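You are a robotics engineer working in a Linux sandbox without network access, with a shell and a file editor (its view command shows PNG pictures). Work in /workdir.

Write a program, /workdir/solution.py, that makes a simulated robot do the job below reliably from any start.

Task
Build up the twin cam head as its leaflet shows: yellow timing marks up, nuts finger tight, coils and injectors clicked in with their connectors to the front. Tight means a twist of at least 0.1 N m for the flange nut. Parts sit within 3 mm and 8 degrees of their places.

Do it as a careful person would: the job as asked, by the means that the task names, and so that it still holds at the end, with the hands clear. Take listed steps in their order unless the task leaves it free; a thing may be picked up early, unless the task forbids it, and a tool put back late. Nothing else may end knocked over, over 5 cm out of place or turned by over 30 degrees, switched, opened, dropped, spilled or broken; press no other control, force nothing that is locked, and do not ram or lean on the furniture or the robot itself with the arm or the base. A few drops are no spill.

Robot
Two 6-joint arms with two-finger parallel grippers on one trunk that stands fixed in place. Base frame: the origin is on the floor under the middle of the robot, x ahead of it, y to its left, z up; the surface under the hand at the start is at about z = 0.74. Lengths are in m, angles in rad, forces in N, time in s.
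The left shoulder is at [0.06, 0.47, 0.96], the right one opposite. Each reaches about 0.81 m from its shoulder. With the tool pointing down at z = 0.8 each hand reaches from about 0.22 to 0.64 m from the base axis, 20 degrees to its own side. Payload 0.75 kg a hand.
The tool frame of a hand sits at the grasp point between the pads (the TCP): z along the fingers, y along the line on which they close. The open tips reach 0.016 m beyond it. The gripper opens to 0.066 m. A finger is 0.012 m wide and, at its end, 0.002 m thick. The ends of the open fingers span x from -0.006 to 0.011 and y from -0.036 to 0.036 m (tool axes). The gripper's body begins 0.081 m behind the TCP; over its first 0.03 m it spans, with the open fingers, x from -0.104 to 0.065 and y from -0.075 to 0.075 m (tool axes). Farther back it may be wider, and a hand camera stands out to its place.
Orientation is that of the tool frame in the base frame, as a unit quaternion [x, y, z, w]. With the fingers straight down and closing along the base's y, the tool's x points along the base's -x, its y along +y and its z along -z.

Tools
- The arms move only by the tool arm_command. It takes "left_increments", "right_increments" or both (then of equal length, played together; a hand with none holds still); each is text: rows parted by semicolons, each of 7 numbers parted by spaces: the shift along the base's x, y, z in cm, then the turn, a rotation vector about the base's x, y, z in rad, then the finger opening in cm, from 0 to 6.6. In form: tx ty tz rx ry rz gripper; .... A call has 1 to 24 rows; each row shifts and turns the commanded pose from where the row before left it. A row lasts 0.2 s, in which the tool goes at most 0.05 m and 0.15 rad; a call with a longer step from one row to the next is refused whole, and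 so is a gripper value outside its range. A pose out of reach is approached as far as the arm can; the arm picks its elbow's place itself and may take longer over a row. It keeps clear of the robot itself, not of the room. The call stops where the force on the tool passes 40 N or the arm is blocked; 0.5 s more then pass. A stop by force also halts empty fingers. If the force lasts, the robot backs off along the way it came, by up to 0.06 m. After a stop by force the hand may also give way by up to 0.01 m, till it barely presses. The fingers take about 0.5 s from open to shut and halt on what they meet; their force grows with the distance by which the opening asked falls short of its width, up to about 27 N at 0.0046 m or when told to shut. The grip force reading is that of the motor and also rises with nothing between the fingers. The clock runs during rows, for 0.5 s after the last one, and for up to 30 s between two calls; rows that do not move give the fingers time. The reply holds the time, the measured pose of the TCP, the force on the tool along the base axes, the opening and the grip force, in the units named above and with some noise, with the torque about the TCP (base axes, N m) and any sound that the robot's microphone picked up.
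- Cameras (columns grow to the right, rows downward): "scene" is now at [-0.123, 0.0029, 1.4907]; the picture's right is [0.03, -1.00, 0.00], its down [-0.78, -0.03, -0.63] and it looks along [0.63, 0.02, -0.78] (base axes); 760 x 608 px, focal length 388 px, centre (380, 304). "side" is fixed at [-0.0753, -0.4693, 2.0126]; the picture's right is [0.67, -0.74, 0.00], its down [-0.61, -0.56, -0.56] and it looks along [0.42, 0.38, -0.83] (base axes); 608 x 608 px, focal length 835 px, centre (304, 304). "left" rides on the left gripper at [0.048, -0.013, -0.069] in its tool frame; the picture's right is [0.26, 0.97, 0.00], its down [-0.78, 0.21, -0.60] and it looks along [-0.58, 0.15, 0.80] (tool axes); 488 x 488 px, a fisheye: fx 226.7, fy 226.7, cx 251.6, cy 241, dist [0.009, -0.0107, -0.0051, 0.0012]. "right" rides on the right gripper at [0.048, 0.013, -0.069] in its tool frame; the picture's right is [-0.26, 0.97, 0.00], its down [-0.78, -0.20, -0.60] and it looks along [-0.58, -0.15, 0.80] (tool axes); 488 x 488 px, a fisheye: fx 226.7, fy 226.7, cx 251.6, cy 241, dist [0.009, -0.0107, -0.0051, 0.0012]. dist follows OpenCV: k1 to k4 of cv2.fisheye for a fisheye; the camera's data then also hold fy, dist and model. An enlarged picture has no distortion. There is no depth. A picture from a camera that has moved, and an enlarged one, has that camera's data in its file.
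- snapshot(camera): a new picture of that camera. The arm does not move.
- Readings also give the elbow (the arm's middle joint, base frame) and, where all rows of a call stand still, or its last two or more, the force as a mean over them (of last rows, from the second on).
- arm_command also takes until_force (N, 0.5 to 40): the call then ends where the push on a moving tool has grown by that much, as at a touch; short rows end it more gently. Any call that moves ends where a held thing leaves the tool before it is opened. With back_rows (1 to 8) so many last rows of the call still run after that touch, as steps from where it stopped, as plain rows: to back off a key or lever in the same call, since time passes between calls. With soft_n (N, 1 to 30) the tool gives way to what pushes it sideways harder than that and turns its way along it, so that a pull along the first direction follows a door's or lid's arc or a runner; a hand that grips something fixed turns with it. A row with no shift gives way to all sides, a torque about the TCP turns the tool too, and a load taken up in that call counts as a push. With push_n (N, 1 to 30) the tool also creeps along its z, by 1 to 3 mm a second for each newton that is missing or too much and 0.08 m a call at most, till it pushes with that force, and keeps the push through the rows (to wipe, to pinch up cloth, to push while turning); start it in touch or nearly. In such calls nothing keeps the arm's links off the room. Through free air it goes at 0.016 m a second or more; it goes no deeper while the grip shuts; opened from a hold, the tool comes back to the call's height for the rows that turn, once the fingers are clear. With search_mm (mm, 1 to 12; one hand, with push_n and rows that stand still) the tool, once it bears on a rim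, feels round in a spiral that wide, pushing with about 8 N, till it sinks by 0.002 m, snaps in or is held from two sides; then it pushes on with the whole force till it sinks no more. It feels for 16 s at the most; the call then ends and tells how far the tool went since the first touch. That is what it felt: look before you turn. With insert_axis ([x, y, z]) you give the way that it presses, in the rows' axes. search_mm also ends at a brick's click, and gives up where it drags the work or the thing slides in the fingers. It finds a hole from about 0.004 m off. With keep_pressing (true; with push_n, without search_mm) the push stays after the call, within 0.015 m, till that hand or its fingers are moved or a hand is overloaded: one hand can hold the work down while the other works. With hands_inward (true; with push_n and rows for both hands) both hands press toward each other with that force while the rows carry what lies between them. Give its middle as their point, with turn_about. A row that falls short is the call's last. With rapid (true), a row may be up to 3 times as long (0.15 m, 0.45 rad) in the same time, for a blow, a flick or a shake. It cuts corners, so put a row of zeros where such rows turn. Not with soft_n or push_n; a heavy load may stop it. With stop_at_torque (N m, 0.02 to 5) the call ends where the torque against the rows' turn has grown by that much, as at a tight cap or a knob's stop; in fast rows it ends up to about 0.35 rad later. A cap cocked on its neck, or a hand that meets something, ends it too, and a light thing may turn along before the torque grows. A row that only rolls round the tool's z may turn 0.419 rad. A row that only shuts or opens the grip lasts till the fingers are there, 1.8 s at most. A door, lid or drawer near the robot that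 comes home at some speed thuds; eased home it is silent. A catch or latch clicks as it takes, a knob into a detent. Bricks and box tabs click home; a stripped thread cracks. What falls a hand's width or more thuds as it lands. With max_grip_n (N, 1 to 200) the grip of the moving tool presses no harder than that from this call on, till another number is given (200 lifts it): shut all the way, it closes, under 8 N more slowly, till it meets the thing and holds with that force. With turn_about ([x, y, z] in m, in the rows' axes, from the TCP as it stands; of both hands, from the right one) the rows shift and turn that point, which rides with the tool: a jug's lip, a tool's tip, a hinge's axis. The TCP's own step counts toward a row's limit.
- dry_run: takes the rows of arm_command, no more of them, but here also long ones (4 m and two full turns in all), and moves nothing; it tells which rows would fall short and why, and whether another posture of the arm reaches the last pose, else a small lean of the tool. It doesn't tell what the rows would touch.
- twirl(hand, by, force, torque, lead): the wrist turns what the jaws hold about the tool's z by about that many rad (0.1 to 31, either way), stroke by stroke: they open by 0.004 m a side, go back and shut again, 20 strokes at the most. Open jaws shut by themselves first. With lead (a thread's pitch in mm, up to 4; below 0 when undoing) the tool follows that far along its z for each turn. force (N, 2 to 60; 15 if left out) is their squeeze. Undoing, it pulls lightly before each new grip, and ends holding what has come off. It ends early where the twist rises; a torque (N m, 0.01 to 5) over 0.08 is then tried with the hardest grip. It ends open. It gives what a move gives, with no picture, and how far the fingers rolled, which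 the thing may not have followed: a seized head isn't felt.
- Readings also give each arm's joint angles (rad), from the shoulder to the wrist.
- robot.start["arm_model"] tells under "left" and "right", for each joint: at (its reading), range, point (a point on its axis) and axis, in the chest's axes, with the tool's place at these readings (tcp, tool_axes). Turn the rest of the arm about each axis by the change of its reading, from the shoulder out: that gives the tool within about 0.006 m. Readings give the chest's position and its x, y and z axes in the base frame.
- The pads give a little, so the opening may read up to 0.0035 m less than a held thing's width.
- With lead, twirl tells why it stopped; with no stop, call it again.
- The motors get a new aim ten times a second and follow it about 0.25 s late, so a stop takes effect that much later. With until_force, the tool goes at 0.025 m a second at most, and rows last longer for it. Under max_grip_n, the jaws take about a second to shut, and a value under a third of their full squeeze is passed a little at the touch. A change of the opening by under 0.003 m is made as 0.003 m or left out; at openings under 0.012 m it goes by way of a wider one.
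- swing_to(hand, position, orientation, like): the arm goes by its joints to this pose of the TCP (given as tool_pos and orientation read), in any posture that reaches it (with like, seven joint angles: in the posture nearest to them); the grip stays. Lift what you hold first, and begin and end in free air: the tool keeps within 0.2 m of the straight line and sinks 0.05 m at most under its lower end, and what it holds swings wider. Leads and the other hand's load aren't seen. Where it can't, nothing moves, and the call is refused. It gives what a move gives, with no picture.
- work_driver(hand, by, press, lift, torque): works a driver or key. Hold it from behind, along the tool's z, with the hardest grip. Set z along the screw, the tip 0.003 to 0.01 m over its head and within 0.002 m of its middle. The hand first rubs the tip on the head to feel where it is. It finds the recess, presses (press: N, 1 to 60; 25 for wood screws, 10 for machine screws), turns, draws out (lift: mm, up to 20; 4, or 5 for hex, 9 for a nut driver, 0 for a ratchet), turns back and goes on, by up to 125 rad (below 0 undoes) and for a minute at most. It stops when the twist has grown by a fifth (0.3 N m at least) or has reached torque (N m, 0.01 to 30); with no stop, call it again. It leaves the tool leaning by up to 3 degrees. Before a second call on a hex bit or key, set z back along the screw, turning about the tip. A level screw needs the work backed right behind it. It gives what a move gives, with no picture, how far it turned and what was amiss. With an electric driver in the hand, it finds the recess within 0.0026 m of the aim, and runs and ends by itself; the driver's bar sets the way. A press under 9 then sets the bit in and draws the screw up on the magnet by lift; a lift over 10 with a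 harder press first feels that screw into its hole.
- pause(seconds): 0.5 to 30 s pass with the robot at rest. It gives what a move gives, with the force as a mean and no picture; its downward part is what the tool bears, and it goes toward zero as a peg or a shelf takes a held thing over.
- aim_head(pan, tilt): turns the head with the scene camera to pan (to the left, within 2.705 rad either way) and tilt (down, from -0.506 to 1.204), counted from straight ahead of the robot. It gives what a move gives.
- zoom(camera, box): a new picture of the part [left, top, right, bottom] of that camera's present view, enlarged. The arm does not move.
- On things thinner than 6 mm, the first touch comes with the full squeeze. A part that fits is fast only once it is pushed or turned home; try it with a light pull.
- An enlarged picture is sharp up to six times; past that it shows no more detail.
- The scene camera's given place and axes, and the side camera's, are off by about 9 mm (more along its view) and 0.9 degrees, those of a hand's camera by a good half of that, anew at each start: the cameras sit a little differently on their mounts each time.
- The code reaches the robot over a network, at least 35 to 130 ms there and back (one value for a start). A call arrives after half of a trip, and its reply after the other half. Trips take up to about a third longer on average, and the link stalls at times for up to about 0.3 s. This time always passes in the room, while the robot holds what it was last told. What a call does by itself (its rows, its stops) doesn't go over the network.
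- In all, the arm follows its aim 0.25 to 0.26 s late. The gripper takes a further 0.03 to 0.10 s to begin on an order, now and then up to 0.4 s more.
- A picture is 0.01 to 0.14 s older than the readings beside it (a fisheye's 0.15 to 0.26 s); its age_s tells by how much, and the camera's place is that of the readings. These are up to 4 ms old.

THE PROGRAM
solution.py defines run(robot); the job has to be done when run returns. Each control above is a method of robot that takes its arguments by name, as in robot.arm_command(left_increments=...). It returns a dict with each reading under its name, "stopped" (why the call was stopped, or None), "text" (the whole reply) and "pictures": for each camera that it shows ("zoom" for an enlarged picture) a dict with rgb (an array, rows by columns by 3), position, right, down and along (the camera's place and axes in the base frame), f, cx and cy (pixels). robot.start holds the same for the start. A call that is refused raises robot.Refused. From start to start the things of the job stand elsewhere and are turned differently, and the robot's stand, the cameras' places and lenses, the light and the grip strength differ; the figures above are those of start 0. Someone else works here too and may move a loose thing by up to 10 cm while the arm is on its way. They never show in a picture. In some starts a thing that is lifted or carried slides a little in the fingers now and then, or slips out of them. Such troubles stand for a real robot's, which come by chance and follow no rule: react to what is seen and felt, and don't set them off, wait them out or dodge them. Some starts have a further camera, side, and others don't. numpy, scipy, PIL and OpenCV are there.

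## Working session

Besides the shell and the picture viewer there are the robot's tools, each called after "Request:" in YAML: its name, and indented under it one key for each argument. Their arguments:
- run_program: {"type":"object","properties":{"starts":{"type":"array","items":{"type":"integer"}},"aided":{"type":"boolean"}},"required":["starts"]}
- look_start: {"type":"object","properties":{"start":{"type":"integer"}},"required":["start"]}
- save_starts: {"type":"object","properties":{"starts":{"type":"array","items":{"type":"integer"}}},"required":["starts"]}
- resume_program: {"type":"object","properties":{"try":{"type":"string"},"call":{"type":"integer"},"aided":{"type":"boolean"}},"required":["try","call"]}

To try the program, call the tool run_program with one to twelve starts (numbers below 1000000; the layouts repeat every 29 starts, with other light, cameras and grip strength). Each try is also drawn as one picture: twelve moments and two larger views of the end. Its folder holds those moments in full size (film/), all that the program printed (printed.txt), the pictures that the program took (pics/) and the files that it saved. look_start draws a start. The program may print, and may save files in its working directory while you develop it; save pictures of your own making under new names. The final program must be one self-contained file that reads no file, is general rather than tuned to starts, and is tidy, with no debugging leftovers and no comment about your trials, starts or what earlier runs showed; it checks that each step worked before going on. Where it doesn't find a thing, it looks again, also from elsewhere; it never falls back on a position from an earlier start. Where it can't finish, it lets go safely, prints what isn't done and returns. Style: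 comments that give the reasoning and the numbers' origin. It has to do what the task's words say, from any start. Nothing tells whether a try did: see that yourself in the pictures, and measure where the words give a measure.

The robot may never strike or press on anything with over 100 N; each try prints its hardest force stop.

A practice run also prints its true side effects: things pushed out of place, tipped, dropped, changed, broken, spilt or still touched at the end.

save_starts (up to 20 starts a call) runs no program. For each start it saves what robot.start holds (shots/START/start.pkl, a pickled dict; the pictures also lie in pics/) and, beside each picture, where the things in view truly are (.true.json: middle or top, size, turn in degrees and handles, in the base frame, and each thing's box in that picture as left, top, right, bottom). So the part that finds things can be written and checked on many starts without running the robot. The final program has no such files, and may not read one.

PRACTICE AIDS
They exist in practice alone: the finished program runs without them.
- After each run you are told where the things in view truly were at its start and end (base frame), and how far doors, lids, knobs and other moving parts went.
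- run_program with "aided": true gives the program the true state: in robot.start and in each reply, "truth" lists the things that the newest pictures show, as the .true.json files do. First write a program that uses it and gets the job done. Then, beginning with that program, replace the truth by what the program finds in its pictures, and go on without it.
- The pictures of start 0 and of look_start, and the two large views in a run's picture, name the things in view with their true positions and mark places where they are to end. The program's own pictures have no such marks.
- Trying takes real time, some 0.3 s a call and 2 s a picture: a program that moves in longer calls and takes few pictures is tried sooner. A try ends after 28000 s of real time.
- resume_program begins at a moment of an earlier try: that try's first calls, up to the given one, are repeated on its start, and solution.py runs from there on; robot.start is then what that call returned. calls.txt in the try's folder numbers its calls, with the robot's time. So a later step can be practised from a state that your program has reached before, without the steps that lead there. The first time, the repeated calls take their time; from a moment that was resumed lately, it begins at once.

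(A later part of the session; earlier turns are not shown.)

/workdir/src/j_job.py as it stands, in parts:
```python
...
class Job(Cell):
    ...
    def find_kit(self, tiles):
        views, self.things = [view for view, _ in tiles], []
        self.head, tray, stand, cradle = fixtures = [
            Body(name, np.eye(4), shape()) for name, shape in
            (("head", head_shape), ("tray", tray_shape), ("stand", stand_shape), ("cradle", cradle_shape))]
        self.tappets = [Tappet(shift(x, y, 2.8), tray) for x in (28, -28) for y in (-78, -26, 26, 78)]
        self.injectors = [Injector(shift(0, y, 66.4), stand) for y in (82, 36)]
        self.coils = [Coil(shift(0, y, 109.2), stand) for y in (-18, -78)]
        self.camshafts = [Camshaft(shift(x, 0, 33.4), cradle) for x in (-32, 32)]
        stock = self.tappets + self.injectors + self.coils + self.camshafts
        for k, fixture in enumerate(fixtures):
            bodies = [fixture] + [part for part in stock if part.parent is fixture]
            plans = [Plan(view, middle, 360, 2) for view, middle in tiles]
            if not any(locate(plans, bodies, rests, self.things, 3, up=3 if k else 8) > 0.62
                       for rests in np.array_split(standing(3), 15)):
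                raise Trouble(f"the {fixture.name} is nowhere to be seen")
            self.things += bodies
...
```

```bash
cd /workdir && for s in 1 4 7 9; do echo "== $s"; grep -E "camshaft" runs/052_start$s/log.txt | grep -E "DROP|FOUND|not found|righting|put down|TROUBLE|look" | sed 's/np.float64//g; s/array//g; s/  */ /g; s/camshaft/cs/g' | cut -c1-165 | head -$((s==1?0:22)); done
```

```text
== 1
== 4
 [v084] look cs marks 0.7 part 0.74 0.74 [-0.13 -0.01 0.22 -0.15 2.49 -0.21] hand [ 0. 0.02 -0.06 0.01 -0.06 -0.02]
DROP cs call 393
TROUBLE the cs slipped out of the fingers ('v085', ([ 619., -183., 781.]), [(([ 619., -179., 773.]), 42, -90.0), (([ 683., -180., 773.]), 0, -90.0)])
 [v086] FOUND cs 0.84 False [ 632.85 -184.79 779.12] z [ 0.65 -0.01 0.76] ('v087', ([ 624., -182., 779.]), [(([ 619., -179., 773.]), 42, -90.0), (([ 683., -180., 773
 righting cs right 24 tool [ 0.13 0.26 -0.96] lean 41
 [v088] look cs marks 0.77 part 0.68 0.68 [ 0.36 0.05 -0.5 0.22 -2.26 0.05] hand [ 0.02 0. 0.01 -0.01 0.02 -0. ]
DROP cs call 411
TROUBLE the cs slipped out of the fingers ('v089', ([ 624., -182., 779.]), [(([ 619., -178., 773.]), 23, -90.0), (([ 683., -180., 773.]), 0, -90.0)])
 [v096] FOUND cs 0.82 False [ 631.07 -184.09 779.89] z [ 0.32 -0. 0.95] ('v097', ([ 622., -181., 780.]), [(([ 619., -178., 773.]), 23, -90.0), (([ 683., -180., 773.]
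 [v098] look cs marks 0.76 part 0.71 0.71 [-0.92 0.1 0.36 0.01 2.31 -0.18] hand [ 0.03 -0.02 0.03 -0.01 0.05 0.02]
 put down cs 4 [340. -1.64 759.93] lean 4 tool [ 0.66 0.05 -0.75]
 [v099] look cs marks 0.7 part 0.71 0.71 [ 0.53 -0.29 -0.04 -0.27 -0.18 -0.46] hand [ 0.63 -0.16 0.48 -0.14 0.02 0.03]
 [v101] look cs marks 0.69 part 0.81 0.81 [-0.19 -0.54 -0.34 0.45 -7.31 0.28] hand [-0.29 -0.1 0.27 -0.08 0.05 0.03]
 [v102] look cs marks 0.72 part 0.75 0.75 [-0.28 0.04 0.33 -0.14 -2.82 -0.04] hand [ 0.01 0.01 0. -0.01 0.01 0. ]
 [v103] look cs marks 0.72 part 0.69 0.69 [ 0.23 0.49 -0.38 -0.17 1.49 -0.05] hand [-0. -0.02 0.03 0.02 0.02 -0. ]
 [v104] look cs marks 0.67 part 0.70 0.70 [ 0.07 -1.5 2.55 -0.9 1.84 -0.31] hand [ 0.23 0.02 -1.96 0.45 0.38 0.22]
DROP cs call 488
TROUBLE the cs slipped out of the fingers ('v105', ([ 683., -184., 783.]), [(([ 683., -178., 773.]), 92, -90.0), (([550., 130., 850.]), 2, -90.0)])
 [v106] FOUND cs 0.75 False [ 695.55 -184.2 779.54] z [ 0.87 -0.01 0.5 ] ('v107', ([ 687., -181., 780.]), [(([ 683., -178., 773.]), 92, -90.0), (([550., 130., 850.])
 righting cs right 57 tool [ 0.48 0.24 -0.84] lean 60
 [v108] look cs marks 0.83 part 0.74 0.74 [ 3.58 -0.77 1.61 -0.46 21.61 0.72] hand [ 0.04 0.33 0.12 -0.04 -0. 0.01]
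 righting cs right 88 tool [ 0.53 0.25 -0.81] lean 87
== 7
 [v093] look cs marks 0.8 part 0.72 0.72 [-0.29 0.19 0.22 0.1 0.59 -0.31] hand [ 0. 0. -0.01 0. -0.01 -0. ]
 put down cs 8 [340. -1.64 759.93] lean 4 tool [ 0.66 0.05 -0.75]
 [v094] look cs marks 0.76 part 0.70 0.70 [ 0.54 -0.15 -0.64 -2.73 2.06 -2.76] hand [-0.09 -0.12 -0.05 0.01 -0.02 0.03]
 [v096] look cs marks 0.72 part 0.77 0.77 [ 0.64 0.03 0.42 0.03 -2.43 -0.19] hand [-0.11 0.05 -0.01 0.01 -0. -0.01]
DROP cs call 426
TROUBLE the cs slipped out of the fingers ('v097', ([347., -3., 768.]), [(([254., 1., 761.]), 162, -75.0), (([ 683., -180., 773.]), 0, -90.0)])
 [v098] not found cs 0.50 False [338.97 3.33 767.65] z [ 0. -0.07 1. ] ('v099', ([347., -3., 768.]), [(([254., 1., 761.]), 162, -75.0), (([ 683., -180., 773.]), 0, -
 [v100] not found cs 0.50 False [338.97 3.33 767.65] z [ 0. -0.07 1. ] ('v101', ([347., -3., 768.]), [(([254., 1., 761.]), 162, -75.0), (([ 683., -180., 773.]), 0, -
 [v102] FOUND cs 0.72 False [249.28 4.4 753.31] z [ 0.31 0.15 -0.94] ('v103', ([257., -1., 753.]), [(([254., 1., 761.]), 162, -75.0), (([ 683., -180., 773.]), 0, -90
 righting cs left 77 tool [-0.68 -0.41 -0.61] lean 160
 [v104] look cs marks None part 0.76 0.76 [-0.09 0.44 -0.57 0.11 3.56 0.16] hand [0. 0. 0. 0. 0. 0.]
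DROP cs call 456
TROUBLE the cs slipped out of the fingers ('v105', ([256., -1., 754.]), [(([212., -4., 760.]), 31, -85.0), (([ 683., -180., 773.]), 0, -90.0)])
 [v112] not found cs 0.50 False [248.66 4.65 753.76] z [ 0.26 0.14 -0.96] ('v113', ([256., -1., 754.]), [(([212., -4., 760.]), 31, -85.0), (([ 683., -180., 773.]), 0
 [v114] not found cs 0.50 False [248.66 4.65 753.76] z [ 0.26 0.14 -0.96] ('v115', ([256., -1., 754.]), [(([212., -4., 760.]), 31, -85.0), (([ 683., -180., 773.]), 0
 [v116] FOUND cs 0.79 True [208.3 -2.25 766.43] z [0.53 0. 0.85] ('v117', ([216., -7., 766.]), [(([212., -4., 760.]), 31, -85.0), (([ 683., -180., 773.]), 0, -90.0)]
 [v120] not found cs 0.50 False [208.3 -2.25 766.43] z [0.53 0. 0.85] ('v121', ([216., -7., 766.]), [(([212., -4., 760.]), 31, -85.0), (([ 683., -180., 773.]), 0, -9
 [v122] not found cs 0.50 False [208.3 -2.25 766.43] z [0.53 0. 0.85] ('v123', ([216., -7., 766.]), [(([212., -4., 760.]), 31, -85.0), (([ 683., -180., 773.]), 0, -9
TROUBLE the cs is nowhere to be seen ('v124', ([216., -7., 766.]), [(([212., -4., 760.]), 31, -85.0), (([ 683., -180., 773.]), 0, -90.0)])
 [v126] not found cs 0.50 False [208.3 -2.25 766.43] z [0.53 0. 0.85] ('v127', ([216., -7., 766.]), [(([212., -4., 760.]), 31, -85.0), (([ 683., -180., 773.]), 0, -9
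 [v128] not found cs 0.50 False [208.3 -2.25 766.43] z [0.53 0. 0.85] ('v129', ([216., -7., 766.]), [(([212., -4., 760.]), 31, -85.0), (([ 683., -180., 773.]), 0, -9
TROUBLE the cs is nowhere to be seen ('v130', ([216., -7., 766.]), [(([212., -4., 760.]), 31, -85.0), (([ 683., -180., 773.]), 0, -90.0)])
== 9
 [v089] look cs marks 0.73 part 0.76 0.76 [-0.26 0.07 0.3 0.1 1.58 -0.02] hand [ 0.01 0. -0.05 0.02 -0.04 -0.01]
 put down cs 8 [320.56 -1.54 759.93] lean 4 tool [ 0.53 0.24 -0.81]
 [v090] look cs marks 0.65 part 0.67 0.67 [ 0.12 0.44 0.01 0.02 2.4 -0.08] hand [ 0.05 -0.15 0.06 0.04 0.03 0.05]
 [v092] look cs marks 0.72 part 0.78 0.78 [-0.39 0.27 0.76 0.18 -0.77 -0.01] hand [ 0.01 0.1 -0.37 0.02 -0.09 -0.02]
DROP cs call 434
TROUBLE the cs slipped out of the fingers ('v093', ([324., -2., 768.]), [(([247., -15., 760.]), 175, -66.0), (([ 683., -180., 773.]), 0, -90.0)])
 [v094] not found cs 0.50 False [323.31 0.21 767.91] z [ 0.1 -0.04 0.99] ('v095', ([324., -2., 768.]), [(([247., -15., 760.]), 175, -66.0), (([ 683., -180., 773.]), 
 [v096] not found cs 0.50 False [323.31 0.21 767.91] z [ 0.1 -0.04 0.99] ('v097', ([324., -2., 768.]), [(([247., -15., 760.]), 175, -66.0), (([ 683., -180., 773.]), 
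 [v098] FOUND cs 0.59 True [247.56 -15.2 753.1 ] z [-0.34 -0.09 -0.94] ('v099', ([248., -17., 753.]), [(([247., -15., 760.]), 175, -66.0), (([ 683., -180., 773.]), 0
 righting cs left 107 tool [ 0.23 0.15 -0.96] lean 159
 [v100] look cs marks 0.73 part 0.72 0.72 [ 3. -0.21 0.08 -0.31 -18.74 -2.41] hand [ 0.17 0.1 0.41 -0.02 0.09 -0.02]
TROUBLE the fingers do not get to the cs ('v101', ([247., -17., 754.]), [(([247., -15., 760.]), 175, -66.0), (([ 683., -180., 773.]), 0, -90.0)])
 righting cs left 89 tool [-0.72 -0.28 -0.64] lean 175
 [v109] look cs marks None part 0.74 0.74 [-1.92 0.07 1.25 0.11 0.59 0.6 ] hand [0. 0. 0. 0. 0. 0.]
DROP cs call 483
TROUBLE the cs slipped out of the fingers ('v110', ([249., -16., 752.]), [(([224., -13., 764.]), 85, -79.0), (([ 683., -180., 773.]), 0, -90.0)])
 [v111] not found cs 0.50 False [248.38 -14.84 752.39] z [ 0.03 0.08 -1. ] ('v112', ([249., -16., 752.]), [(([224., -13., 764.]), 85, -79.0), (([ 683., -180., 773.])
 [v113] not found cs 0.50 False [248.38 -14.84 752.39] z [ 0.03 0.08 -1. ] ('v114', ([249., -16., 752.]), [(([224., -13., 764.]), 85, -79.0), (([ 683., -180., 773.])
 [v115] not found cs 0.50 False [248.38 -14.84 752.39] z [ 0.03 0.08 -1. ] ('v116', ([249., -16., 752.]), [(([224., -13., 764.]), 86, -79.0), (([ 683., -180., 773.])
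TROUBLE the cs is nowhere to be seen ('v117', ([249., -16., 752.]), [(([224., -13., 764.]), 86, -79.0), (([ 683., -180., 773.]), 0, -90.0)])
 [v118] not found cs 0.50 False [248.38 -14.84 752.39] z [ 0.03 0.08 -1. ] ('v119', ([249., -16., 752.]), [(([224., -13., 764.]), 86, -79.0), (([ 683., -180., 773.])
 [v120] not found cs 0.50 False [248.38 -14.84 752.39] z [ 0.03 0.08 -1. ] ('v121', ([249., -16., 752.]), [(([224., -13., 764.]), 86, -79.0), (([ 683., -180., 773.])
```

```bash
cd /workdir && wc -l src/*.py && cat mk.sh && cat exp/base.py exp/full.py
```

```text
    89 src/a_geom.py
   355 src/b_vision.py
   185 src/c_shapes.py
    58 src/d_kin.py
   410 src/e_arm.py
    56 src/f_look.py
    88 src/g_plan.py
   160 src/g_survey.py
   148 src/h_parts.py
   375 src/i_cell.py
   299 src/j_job.py
  2223 total
#!/bin/bash
# mk.sh exp/eN.py : sources up to y_, the experiment and the logging wrapper
cd /workdir; cat src/[a-y]_*.py "$@" logwrap.py > solution.py; python3 -m py_compile solution.py


def draw(view,fit,scale=1.5):
    im=cv2.resize(view.rgb,None,fx=scale,fy=scale,interpolation=cv2.INTER_CUBIC)
    for e in fit.edges:
        if e.view is not view: continue
        for p,a,o,s in zip(e.pixels,e.along,e.offset,e.strength):
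            c=(0,255,0) if abs(o)<1 and s>0.15 else (255,0,255)
            p1=((p+0.5-a*1.2)*scale-0.5)*16; p2=((p+0.5+a*1.2)*scale-0.5)*16
            cv2.line(im,tuple(np.round(p1).astype(int)),tuple(np.round(p2).astype(int)),c,1,cv2.LINE_AA,4)
    return im
NSHOW=[0]; DUMP=(); CELL=[None]
def show(fit,tag):
    vs=list(dict.fromkeys(e.view for e in fit.edges)); NSHOW[0]+=1; log('  [v%03d]'%NSHOW[0],end='')
    if vs and DUMP and tag in DUMP:
        v=vs[-1]; b=[e.body for e in fit.edges if e.body.name==tag and e.body in fit.free]
        if b: pickle.dump(dict(pic=dict(rgb=v.rgb,f=v.f,cx=v.centre[0],cy=v.centre[1],dist=v.dist,model='fisheye' if v.dist is not None else ''),cam=v.camera.world,part=b[0].world,
            fingers=[f.world for a in (CELL[0].left,CELL[0].right) for f in a.fingers]),open('d%03d_%s.pkl'%(NSHOW[0],tag),'wb'))
    if vs: cv2.imwrite('v%03d_%s.jpg'%(NSHOW[0],tag),np.hstack([draw(v,fit,732/v.rgb.shape[0])[:730] for v in vs])[...,::-1])
def six(d): return np.r_[d[:3],d[3:]/DEG].round(2)
def nut_truth(c,arm,at):
    if 'truth' not in c.robot.start: return ''
    at=apply(shift(595,125,740)@inv(c.head.T),at)
    tr=[t for t in c.robot.snapshot(camera=arm.side).get('truth',[]) if 'flange nut' in t['name']]
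    if not tr: return None
    t=min(tr,key=lambda t:np.linalg.norm(np.array(t['centre'])*1000-at)); return np.array(t['centre'])*1000-at,t['tilt'],t['yaw']
def film(c,tag,at,reach=120):
    v=c.scene.view(at,reach); NSHOW[0]+=1; cv2.imwrite('v%03d_%s.jpg'%(NSHOW[0],tag),v.rgb[...,::-1])
def whole(c,first=0,last=99,skip=()):
    CELL[0]=c; bad=[]
    for k,s in enumerate(c.steps()):
        if first<=k<=last and k not in skip:
            try: c.do(*s)
            except Trouble as t:
                print('FAILED',k,t); log('FAILED',k,t); bad.append(k)
                if len(bad)>2 or 8<=k<=11: break
            checkpoint(c,'s%02d'%k)
    c.park(c.left,c.right); film(c,'end',c.head.T[:3,3]+100*Z,170); print('ALL DONE' if not bad else 'NOT DONE',bad)
def truth_of(c,part):
    if 'truth' not in c.robot.start: return ''
    at=apply(shift(595,125,740)@inv(c.head.T),part.centre); key={'camshaft':'camshaft','tappet':'tappet','bridge':'bridge','nut':'flange nut'}.get(part.name,part.name)
    r=c.robot.snapshot(camera='scene'); NSHOW[0]+=1; cv2.imwrite('v%03d_trouble.jpg'%NSHOW[0],np.asarray(r['pictures']['scene']['rgb'])[...,::-1])
    tr=sorted([t for t in r.get('truth',[]) if key in t['name']],key=lambda t:np.linalg.norm(np.array(t['centre'])*1000-at))[:2]
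    return 'v%03d'%NSHOW[0],at.round(),[(np.array(t['centre'])*1000,t['tilt'],t['yaw']) for t in tr]
def experiment(robot):
    c=Job(robot); c.survey(); c.calibrate(); checkpoint(c,'cal'); whole(c)
```

```bash
cd /workdir && cat src/i_cell.py
```

```text
# ---------------------------------------------------------------- handling

def backed(hand, by):
    """The hand drawn back from a grasp: upwards as far as the fingers' faces let it."""
    return shift(*by * unit(Z - hand[2, 1] * hand[:3, 1])) @ hand


class Cell:
    """The two arms, the scene camera and all that is known to stand on the bench."""

    def __init__(self, robot):
        self.robot = robot
        self.left, self.right = Arm(robot, "left"), Arm(robot, "right")
        self.scene = None
        self.things = []        # everything that a hand must keep clear of
        self.marks = []         # those of them whose places are sure enough to steer by

    def others(self, *parts):
        return [b for b in self.things if b not in parts and b.parent is None]

    def mark(self, part, sure):
        self.marks = [b for b in self.marks if b is not part] + [part] * sure

    def park(self, *arms):
        """To the side, where the arm hides nothing of the kit and is out of the other's way."""
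        for arm in arms:
            side = 1 if arm is self.left else -1
            goal = pose((280, side * 440, 930), aim(-side * 10 * DEG))
            if np.linalg.norm(difference(goal, arm.hand.T)[:3]) > 40:
                travel(arm, goal, self.others())

    # -- choosing poses

    def merit(self, arm, hand, opening, obstacles, rise=30):
        """1 for a pose that is easy to reach and has 4 mm of room, less for a worse one."""
        askew = abs(wrap(arm.kinematics.bearing(hand[:3, 3]) - azimuth_of(hand)))
        if askew > 140 * DEG:
            return -9.0
        least = min(ease(arm, hand), ease(arm, shift(z=rise) @ hand))
        if least > 0:
            room = clearance(apply(hand, hand_points(arm, opening)), obstacles, 4) / 4
            least = least * room if room > 0 else room
        return least - 0.1 * askew

    def merit_at(self, arm, part, T, grasp, narrower=0):
        near = [b for b in self.others(part) if np.linalg.norm(b.T[:3, 3] - T[:3, 3]) < 330]
        return self.merit(arm, T @ grasp, part.opening - 3 - narrower, near + [Body("", T, part.shape)])

    def best_turn(self, arm, part, T, grasp):
        """The best of the ways to have the part at T in this grasp, and its merit."""
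        merits = [self.merit_at(arm, part, T @ S, grasp) for S in part.turns]
        return T @ part.turns[np.argmax(merits)], max(merits)

    def best_grasp(self, arm, part, places, grasps):
        """The grasp that serves best at all these places of the part; earlier ones are preferred."""
        best, choice = -np.inf, None
        for k, grasp in enumerate(grasps):
            worst = np.inf
            for T in places:
                if worst > best:
                    worst = min(worst, self.best_turn(arm, part, T, grasp)[1] - 0.15 * k / len(grasps))
            if worst > best:
                best, choice = worst, grasp
        if grasps: log(' grasp', part.name, arm.side, 'merit %.2f' % best, 'tool', choice[:3, 2], choice[:3, 3])
        return choice, best

    def free_spot(self, arm, part):
        """A spot on the bench with room for the part: from the right hand about equally near both shoulders,
        from the left hand near its own, where it tilts the farthest either way."""
        middle = np.array((340, 0) if arm is self.right else (390, 340))
        spots = sorted(itertools.product(range(-60, 81, 20), range(-80, 81, 20)), key=np.linalg.norm)
        points, others = skin(Body("", part.on_bench(turn(part.stage_yaw * Z)), part.shape)), self.others(part)
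        return max(middle + spots, key=lambda spot: clearance(points + (*spot, 0), others, 45, bench=False))

    def resting(self, arm, part, grasp, spot):
        """How to put down a part in this grasp: as nearly upright as the hand can, or else on its side with its top
        away from the arm, whence it is the easiest to right.  Returns the degrees still amiss, and the pose."""
        keel, options = part.keel(grasp), []
        for lean, sign, off in itertools.product(part.leans, (1, -1), range(-180, 180, 20)):
            if part.falls and lean > 45:
                yaw, amiss = arm.kinematics.bearing(np.r_[spot, 0]) + np.pi * (sign < 0), abs(off)
            else:
                yaw, amiss = part.stage_yaw + yaw_of(keel), abs(wrap(off, 360 / len(part.turns)))
            T = part.on_bench(turn((yaw + off * DEG) * Z) @ turn(part.pitch * X) @ turn(sign * lean * DEG * Y) @ inv(keel), spot)
            if lean == 0 and part.socket is not None:
                T = pose(part.socket + 6 * Z, T[:3, :3])
            if (lean or sign > 0) and (T @ grasp)[2, 2] < -0.5:
                options.append((lean + 0.3 * amiss, T))
        best = (np.inf, None)
        for amiss, T in sorted(options, key=lambda option: option[0]):
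            if amiss < best[0] and (merit := self.merit_at(arm, part, T, grasp, part.narrower)) > 0.05:
                best = min(best, (amiss + 30 * (1 - merit), T), key=lambda option: option[0])
        return best

    def righting_move(self, part):
        """The arm and the grasp that get a part the farthest towards where the left hand can take it."""
        best = (np.inf, None, None)
        grasps = [grasp for grasp in part.righting_grasps() if (part.T @ grasp)[2, 2] < -0.55]
        for arm in (self.left, self.right):
            spot = self.free_spot(arm, part)
            for grasp in grasps:
                merit = self.merit_at(arm, part, part.T, grasp)
                amiss = 30 * (1 - merit) + 200 * (merit < 0.05) + 0.2 * np.linalg.norm(grasp[:3, 3] - part.middle)
                if merit > -0.3 and amiss < best[0]:
                    amiss += self.resting(arm, part, grasp, spot)[0]
                    best = min(best, (amiss, arm, grasp), key=lambda option: option[0])
        if best[1] is None:
            raise Trouble(f"no hand can get at the {part.name}")
        log(' righting', part.name, best[1].side, '%.0f' % best[0], 'tool', (part.T @ best[2])[:3, 2], 'lean %.0f' % (lean_of(part.T) / DEG))
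        return best[1:]

    # -- looking

    def look(self, arm, part, doubts):
        """Find the hand and the part anew in the hand's pictures.  Returns how well the part shows."""
        marks = [b for b in self.marks if b is not part]
        wide = arm.snapshot()
        sighted = sight(arm, marks, wide)
        span = 2 * wide.f * (part.reach + 22) / np.linalg.norm(part.centre - arm.camera.world[:3, 3])
        views = [wide] + ([arm.zoom(wide, wide.project(part.centre), span)] if span < 300 else [])
        obstacles, believed, hand = arm.fingers + self.others(), part.T, arm.hand.T
        if not sighted and part is not arm.held:        # then the part takes up the hand's error too
            doubts = np.hypot(doubts, (2, 2, 0, 0, 0, 0))
        tie, doubts = likeliest(views[-1], part, np.array(doubts), obstacles)
        free = {part: doubts} | ({arm.hand: arm.calibration.doubt(arm.q) * 4} if sighted else {})
        fit = Fit(views, marks * bool(sighted) + [part], free, obstacles, (2, 1.5, 1, 1), {part: tie})
        show(fit, part.name)
        quality = fit.quality([part], views[-1])
        log('  look', part.name, 'marks', sighted and round(fit.quality(marks), 2), 'part %.2f %.2f' % (quality, fit.quality([part])), six(to_six(inv(believed) @ part.T)), 'hand', six(difference(arm.hand.T, hand)))
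        if quality < 0.35:
            part.T = believed
        if sighted:
            arm.seen(fit.covariance[arm.hand])
        return quality

    def spot(self, part):
        """Check with the scene camera that the part is about where it was, and make its place exact."""
        view, believed, others = self.scene.view(part.centre, part.reach + 60), part.T, self.others(part)
        doubts = level_doubts(part.T, 3, max(part.lying[5], 0.02) * (part.lying[5] > 0.001), 0.3)
        doubts += as_covariance((0, 0, 0, *part.lying[3:5], 0))
        cast_about(view, [part], part, doubts, others, blurs=(6, 3, 2), tries=1500)
        fit = Fit([view], [part], {part: doubts}, others, (4, 2.5, 1.5, 1, 1), {part: believed})
        show(fit, 'spot_' + part.name)
        log('  spot', part.name, '%.2f' % fit.quality(), six(difference(part.T, believed)))
        if fit.quality() < part.plain:
            part.T = believed
        return fit.quality() >= part.plain

    def views_round(self, point, reach):
        """Pictures of the place where a thing was last seen, then of all the bench, then of that place from
        a hand, which sees behind what hides it from the scene camera; each with its middle and its reach."""
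        yield [(self.scene.view(point, reach), point, reach)]
        yield [(view, middle, 330) for view, middle in self.scene.tiles()]
        arm = self.left if point[1] > 0 else self.right
        over = within_reach(arm, pose((*point[:2], BENCH), aim(arm.kinematics.bearing(point), 30 * DEG)) @ shift(z=-220))
        if not arm.held and ease(arm, over) > 0:
            travel(arm, over, self.others())
            wide = arm.snapshot()
            sight(arm, self.marks, wide)
            yield [(arm.zoom(wide, wide.project(point), 250), point, reach)]

    def find(self, part):
        """Make sure of a part's place, and search for it if it has fallen or is not where it was."""
        self.park(self.left, self.right)
        if not part.fallen and self.spot(part):
            return
        self.mark(part, False)
        believed, last, others = part.T, part.centre, self.others(part)
        step, period = min(15, 200 / part.reach), 360 / len(part.turns)
        rests = standing(step, period, part.on_bench(turn(part.pitch * X))) * (part.socket is None)
        rests += [T for fall in part.falls for T in standing(step, 360, part.on_bench(fall))]
        best = Trial(part.plain - 0.05, 0, believed, False)
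        for pictures in self.views_round(last, 130 + part.reach):
            plans = [Plan(view, middle, reach, min(3.0, part.reach / 9)) for view, middle, reach in pictures]
            guesses = [best.T] + proposals(plans, [part], rests, others, 5, self.area)
            best = max(best, recognise([plan.view for plan in plans], part, guesses, others), key=lambda trial: trial.quality)
            part.T, part.askew = best.T, best.askew
            show(Fit([plan.view for plan in plans], [part], {}, others, (1,)), 'find_' + part.name)
            log('  FOUND' if best.evidence else '  not found', part.name, '%.2f' % best.quality, part.askew, part.centre, 'z', part.T[:3, 2], truth_of(self, part))
            if best.quality > part.plain + 0.08:
                break
        if not best.evidence:
            raise Trouble(f"the {part.name} is nowhere to be seen")
        part.fallen = False

    # -- picking and placing

    def pick(self, arm, part, grasp):
        """Take the part in this grasp and lift it clear."""
        self.mark(part, False)
        arm.opening = part.opening
        travel(arm, backed(part.T @ grasp, 28), self.others())
        if self.look(arm, part, (4, 4, 4, 0.08, 0.08, 0.08) if part.askew or lean_of(part.T) > 0.8 else part.lying) < 0.4:
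            raise Trouble(f"the {part.name} is not where it was")
        goal = part.T @ grasp
        arm.go(backed(goal, 14), pace=8)
        arm.sink(np.zeros(3), goal[:3, 3], 1.3, back=unit(backed(goal, 1)[:3, 3] - goal[:3, 3]), tries=7)
        log('  at', six(difference(arm.hand.T, goal)))
        if np.linalg.norm(difference(arm.hand.T, goal)[:3]) > 3.5:
            self.let_go(arm, part.opening)
            raise Trouble(f"the fingers do not get to the {part.name}")
        arm.grip(0)
        log('  grip %.1f' % arm.width, six(difference(arm.hand.T, goal)), arm.reply[arm.side + '_grip_force'])
        if not min(part.widths) - 3.5 < arm.width < max(part.widths) + 1.5:     # the pads give up to 3.5 mm
            self.let_go(arm, part.opening)
            raise Trouble(f"the fingers missed the {part.name}")
        part.home = part.T
        part.attach(arm.hand)
        part.T[1, 3] -= apply(part.T, grasp[:3, 3])[1]      # the fingers centre what they hold
        arm.held = part
        if part.weight:
            arm.bear(part.weight)
        arm.go(shift(z=25) @ arm.hand.T, pace=8, free=False)
        log('  lifted', six(difference(arm.hand.T, goal)), arm.force, 't', arm.reply['t'], 'call', self.robot.n)

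    def let_go(self, arm, opening):
        """Open the fingers and draw them back."""
        part, arm.held = arm.held, None
        if part:
            if part.weight:
                arm.bear(0)
            part.attach(None)
        arm.grip(opening)
        arm.go(within_reach(arm, backed(arm.hand.T, 28)), pace=10)

    def set_down(self, arm, T):
        """Lower the held part to that pose on the bench, till it bears."""
        part = arm.held
        travel(arm, shift(z=14) @ T @ inv(part.T), self.others())
        self.look(arm, part, part.gripped)
        arm.go(shift(z=10) @ T @ inv(part.T), pace=8)
        for _ in range(8):
            before = part.world[2, 3]
            height = before - T[2, 3]
            arm.slide(part.T[:3, 3], (0, 0, -np.clip(height - 3, 3, 6)), upright=1, free=False)
            log('   lower', six(difference(part.world, T)), arm.force[2])
            if before - part.world[2, 3] < 0.8:
                break
        if part.world[2, 3] - T[2, 3] > 5:
            raise Trouble(f"something is in the way of the {part.name}")

    def put_down(self, arm):
        """Put what the hand holds on the bench, or in its place in the stand, as nearly upright as it can."""
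        part = arm.held
        if part.weight > 3:     # the shoulder can lift that much only nearer to itself
            arm.go(shift(x=min(0, 480 - part.centre[0]), z=10) @ arm.hand.T, pace=10)
        amiss, T = self.resting(arm, part, inv(part.T), self.free_spot(arm, part))
        if T is None:
            raise Trouble(f"there is no way to put the {part.name} down")
        log(' put down', part.name, '%.0f' % amiss, T[:3, 3], 'lean %.0f' % (lean_of(T) / DEG), 'tool', (T @ inv(part.T))[:3, 2])
        if part.socket is not None and lean_of(T) < 0.1:        # the stand's holes are 16 mm deep
            self.put_in(arm, shift(z=10) @ T, -part.length * Z, 7, part.gripped)
            T = shift(z=-6) @ T
        else:
            self.set_down(arm, T)
            T = pose((*part.world[:2, 3], T[2, 3]), T[:3, :3])
        self.let_go(arm, part.opening - part.narrower * (lean_of(T) > 0.3))
        part.T, part.askew, part.fallen = T, False, lean_of(T) > 8 * DEG or part.socket is not None

    def take(self, part, places, grasps):
        """Get the part into the left hand, in a grasp that will also do at those places.  Where it can't, the
        right hand fetches the part, or a hand puts it down in a better way."""
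        for moves in range(6):
            if part is self.left.held:
                return
            if self.best_grasp(self.left, part, [part.T], grasps)[1] > (0.1 if moves or not part.fetch else 0.6):
                arm, (grasp, _) = self.left, self.best_grasp(self.left, part, [*places, part.T], grasps)
                part.T = self.best_turn(arm, part, part.T, grasp)[0]
                return self.pick(arm, part, grasp)
            spot = part.on_bench(turn(part.stage_yaw * Z) @ turn(part.pitch * X), self.free_spot(self.right, part))
            arm, (grasp, merit) = self.right, self.best_grasp(self.right, part, [part.T, spot], part.fetch)
            if merit > 0:
                part.T = self.best_turn(arm, part, part.T, grasp)[0]
            else:
                arm, grasp = self.righting_move(part)
            self.park(self.right if arm is self.left else self.left)
            self.pick(arm, part, grasp)
            self.put_down(arm)
            self.find(part)
        raise Trouble(f"no hand can get at the {part.name}")

    def enter(self, arm, points, rims, depth, within):
        """Lower these points of the held part through these rims, that deep.  A part that stops
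        short is lifted out again: pushing on would only skid it or wedge it."""
        part = arm.held
        local = apply(part.T, points)
        # A touch at the rim skids outwards, which leads in only from the near side.
        rims = rims - 0.25 * unit((arm.hand.T[:3, 3] - arm.kinematics.shoulder) * (1, 1, 0))
        arm.sink(local, rims, within, above=1.8)
        misses = np.reshape(rims - apply(arm.hand.T, local), (-1, 3))
        log('   poised', -misses.ravel())
        stuck = 0
        for _ in range(9):
            before = misses[:, 2].mean()
            if before > depth:
                return True
            if stuck > 2 or (stuck and before < 0.5):
                break
            if stuck:       # caught in the mouth, on an edge
                arm.press(local.reshape(-1, 3).mean(0), 2 + stuck, 1.5 * stuck)
            else:
                misses[:, :2] *= 0.6
                misses[:, 2] = -min(max(4, 3.5 - before), max(depth + 2 - before, 3))
                arm.slide(local, misses, free=False)
            misses = np.reshape(rims - apply(arm.hand.T, local), (-1, 3))
            log('   press' if stuck else '   down', -misses.ravel(), arm.force[2])
            stuck = stuck + 1 if misses[:, 2].mean() < before + 0.7 else 0
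        return misses[:, 2].mean() > depth

    def put_in(self, arm, mouth, points, depth, doubts, within=0.7):
        """Bring the held part to the pose where these points of it meet their rims, and on by that depth."""
        part = arm.held
        travel(arm, shift(z=14) @ mouth @ inv(part.T), self.others())
        for _ in range(5):
            self.look(arm, part, doubts)
            for height in (10, 8, 6):       # the shifts that follow leave the turn as it is
                arm.go(shift(z=height) @ mouth @ inv(part.T), pace=8)
                log('  go miss', six(difference(part.world, shift(z=height) @ mouth)))
                if np.linalg.norm(difference(part.world, mouth)[3:]) < 0.6 * DEG:
                    break
            done = self.enter(arm, points, apply(mouth, points), depth, within)
            log('  ENTER', done, six(difference(part.world, mouth)), 'call', self.robot.n)
            if done:
                return
            arm.go(shift(z=14) @ mouth @ inv(part.T), pace=5, free=False)
        raise Trouble(f"the {part.name} does not go in")

    def push_down(self, arm, part, forces):
        """Press on the part's top with the shut fingertips."""
        bearing = arm.kinematics.bearing(part.top) / DEG
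        goal = max((hold(part.top, tilt, bearing + turned) for turned in (0, -20, 20) for tilt in (32, 40, 24)),
                   key=lambda T: min(self.merit(arm, shift(z=4) @ T, 0, self.others()), 0.8))
        arm.opening = 0
        travel(arm, shift(z=10) @ goal, self.others())
        arm.sink(np.zeros(3), goal[:3, 3], 1.0, above=2)
        for _ in range(3):
            before = arm.hand.T[2, 3]
            arm.slide(np.zeros(3), (0, 0, -2.5), free=False)
            if before - arm.hand.T[2, 3] < 1:
                break
        arm.snap_in(4 * X, forces)
        arm.go(within_reach(arm, backed(arm.hand.T, 30)), pace=8, free=False)
        arm.grip(36)

    def inspect(self, arm, part, T, doubts):
        """Whether the part shows near that pose: from where the hand is, or else from other sides."""
        for turned in (None, 0, 30, -30):
            part.T = T
            if turned is not None:
                azimuth = arm.kinematics.bearing(part.centre) + turned * DEG
                sights = [pose(part.top, aim(azimuth, tilt * DEG)) @ shift(z=-back) for back in (30, 50) for tilt in (35, 45, 25, 55)]
                arm.opening = 36
                travel(arm, max(sights, key=lambda T: min(self.merit(arm, T, 44, self.others(), 0), 0.6)), self.others())
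            if np.linalg.norm(arm.hand.T[:3, 3] - part.top) < 80 and self.look(arm, part, doubts) > 0.4:
                return True
        return False

    def check_seated(self, arm, part, seat, doubts, proud=2.2):
        """Look that the part lies in its seat; from then on it serves as a mark.  One that has caught
        on the way down is given a push, and failing that it has to be picked up again."""
        for pushed in (False, True):
            if not self.inspect(arm, part, seat, doubts):
                break
            miss = difference(part.T, seat)
            log('  SEATED?', part.name, six(miss))
            if np.linalg.norm(miss[:2]) < 2 and miss[2] < proud and np.linalg.norm(miss[3:]) < 6 * DEG:
                part.T = seat
                return self.mark(part, True)
            if pushed or np.linalg.norm(miss[:2]) > 2.5:
                break
            self.push_down(arm, part, (4, 7))
        part.placed = False
        raise Trouble(f"the {part.name} is not in its seat")
```

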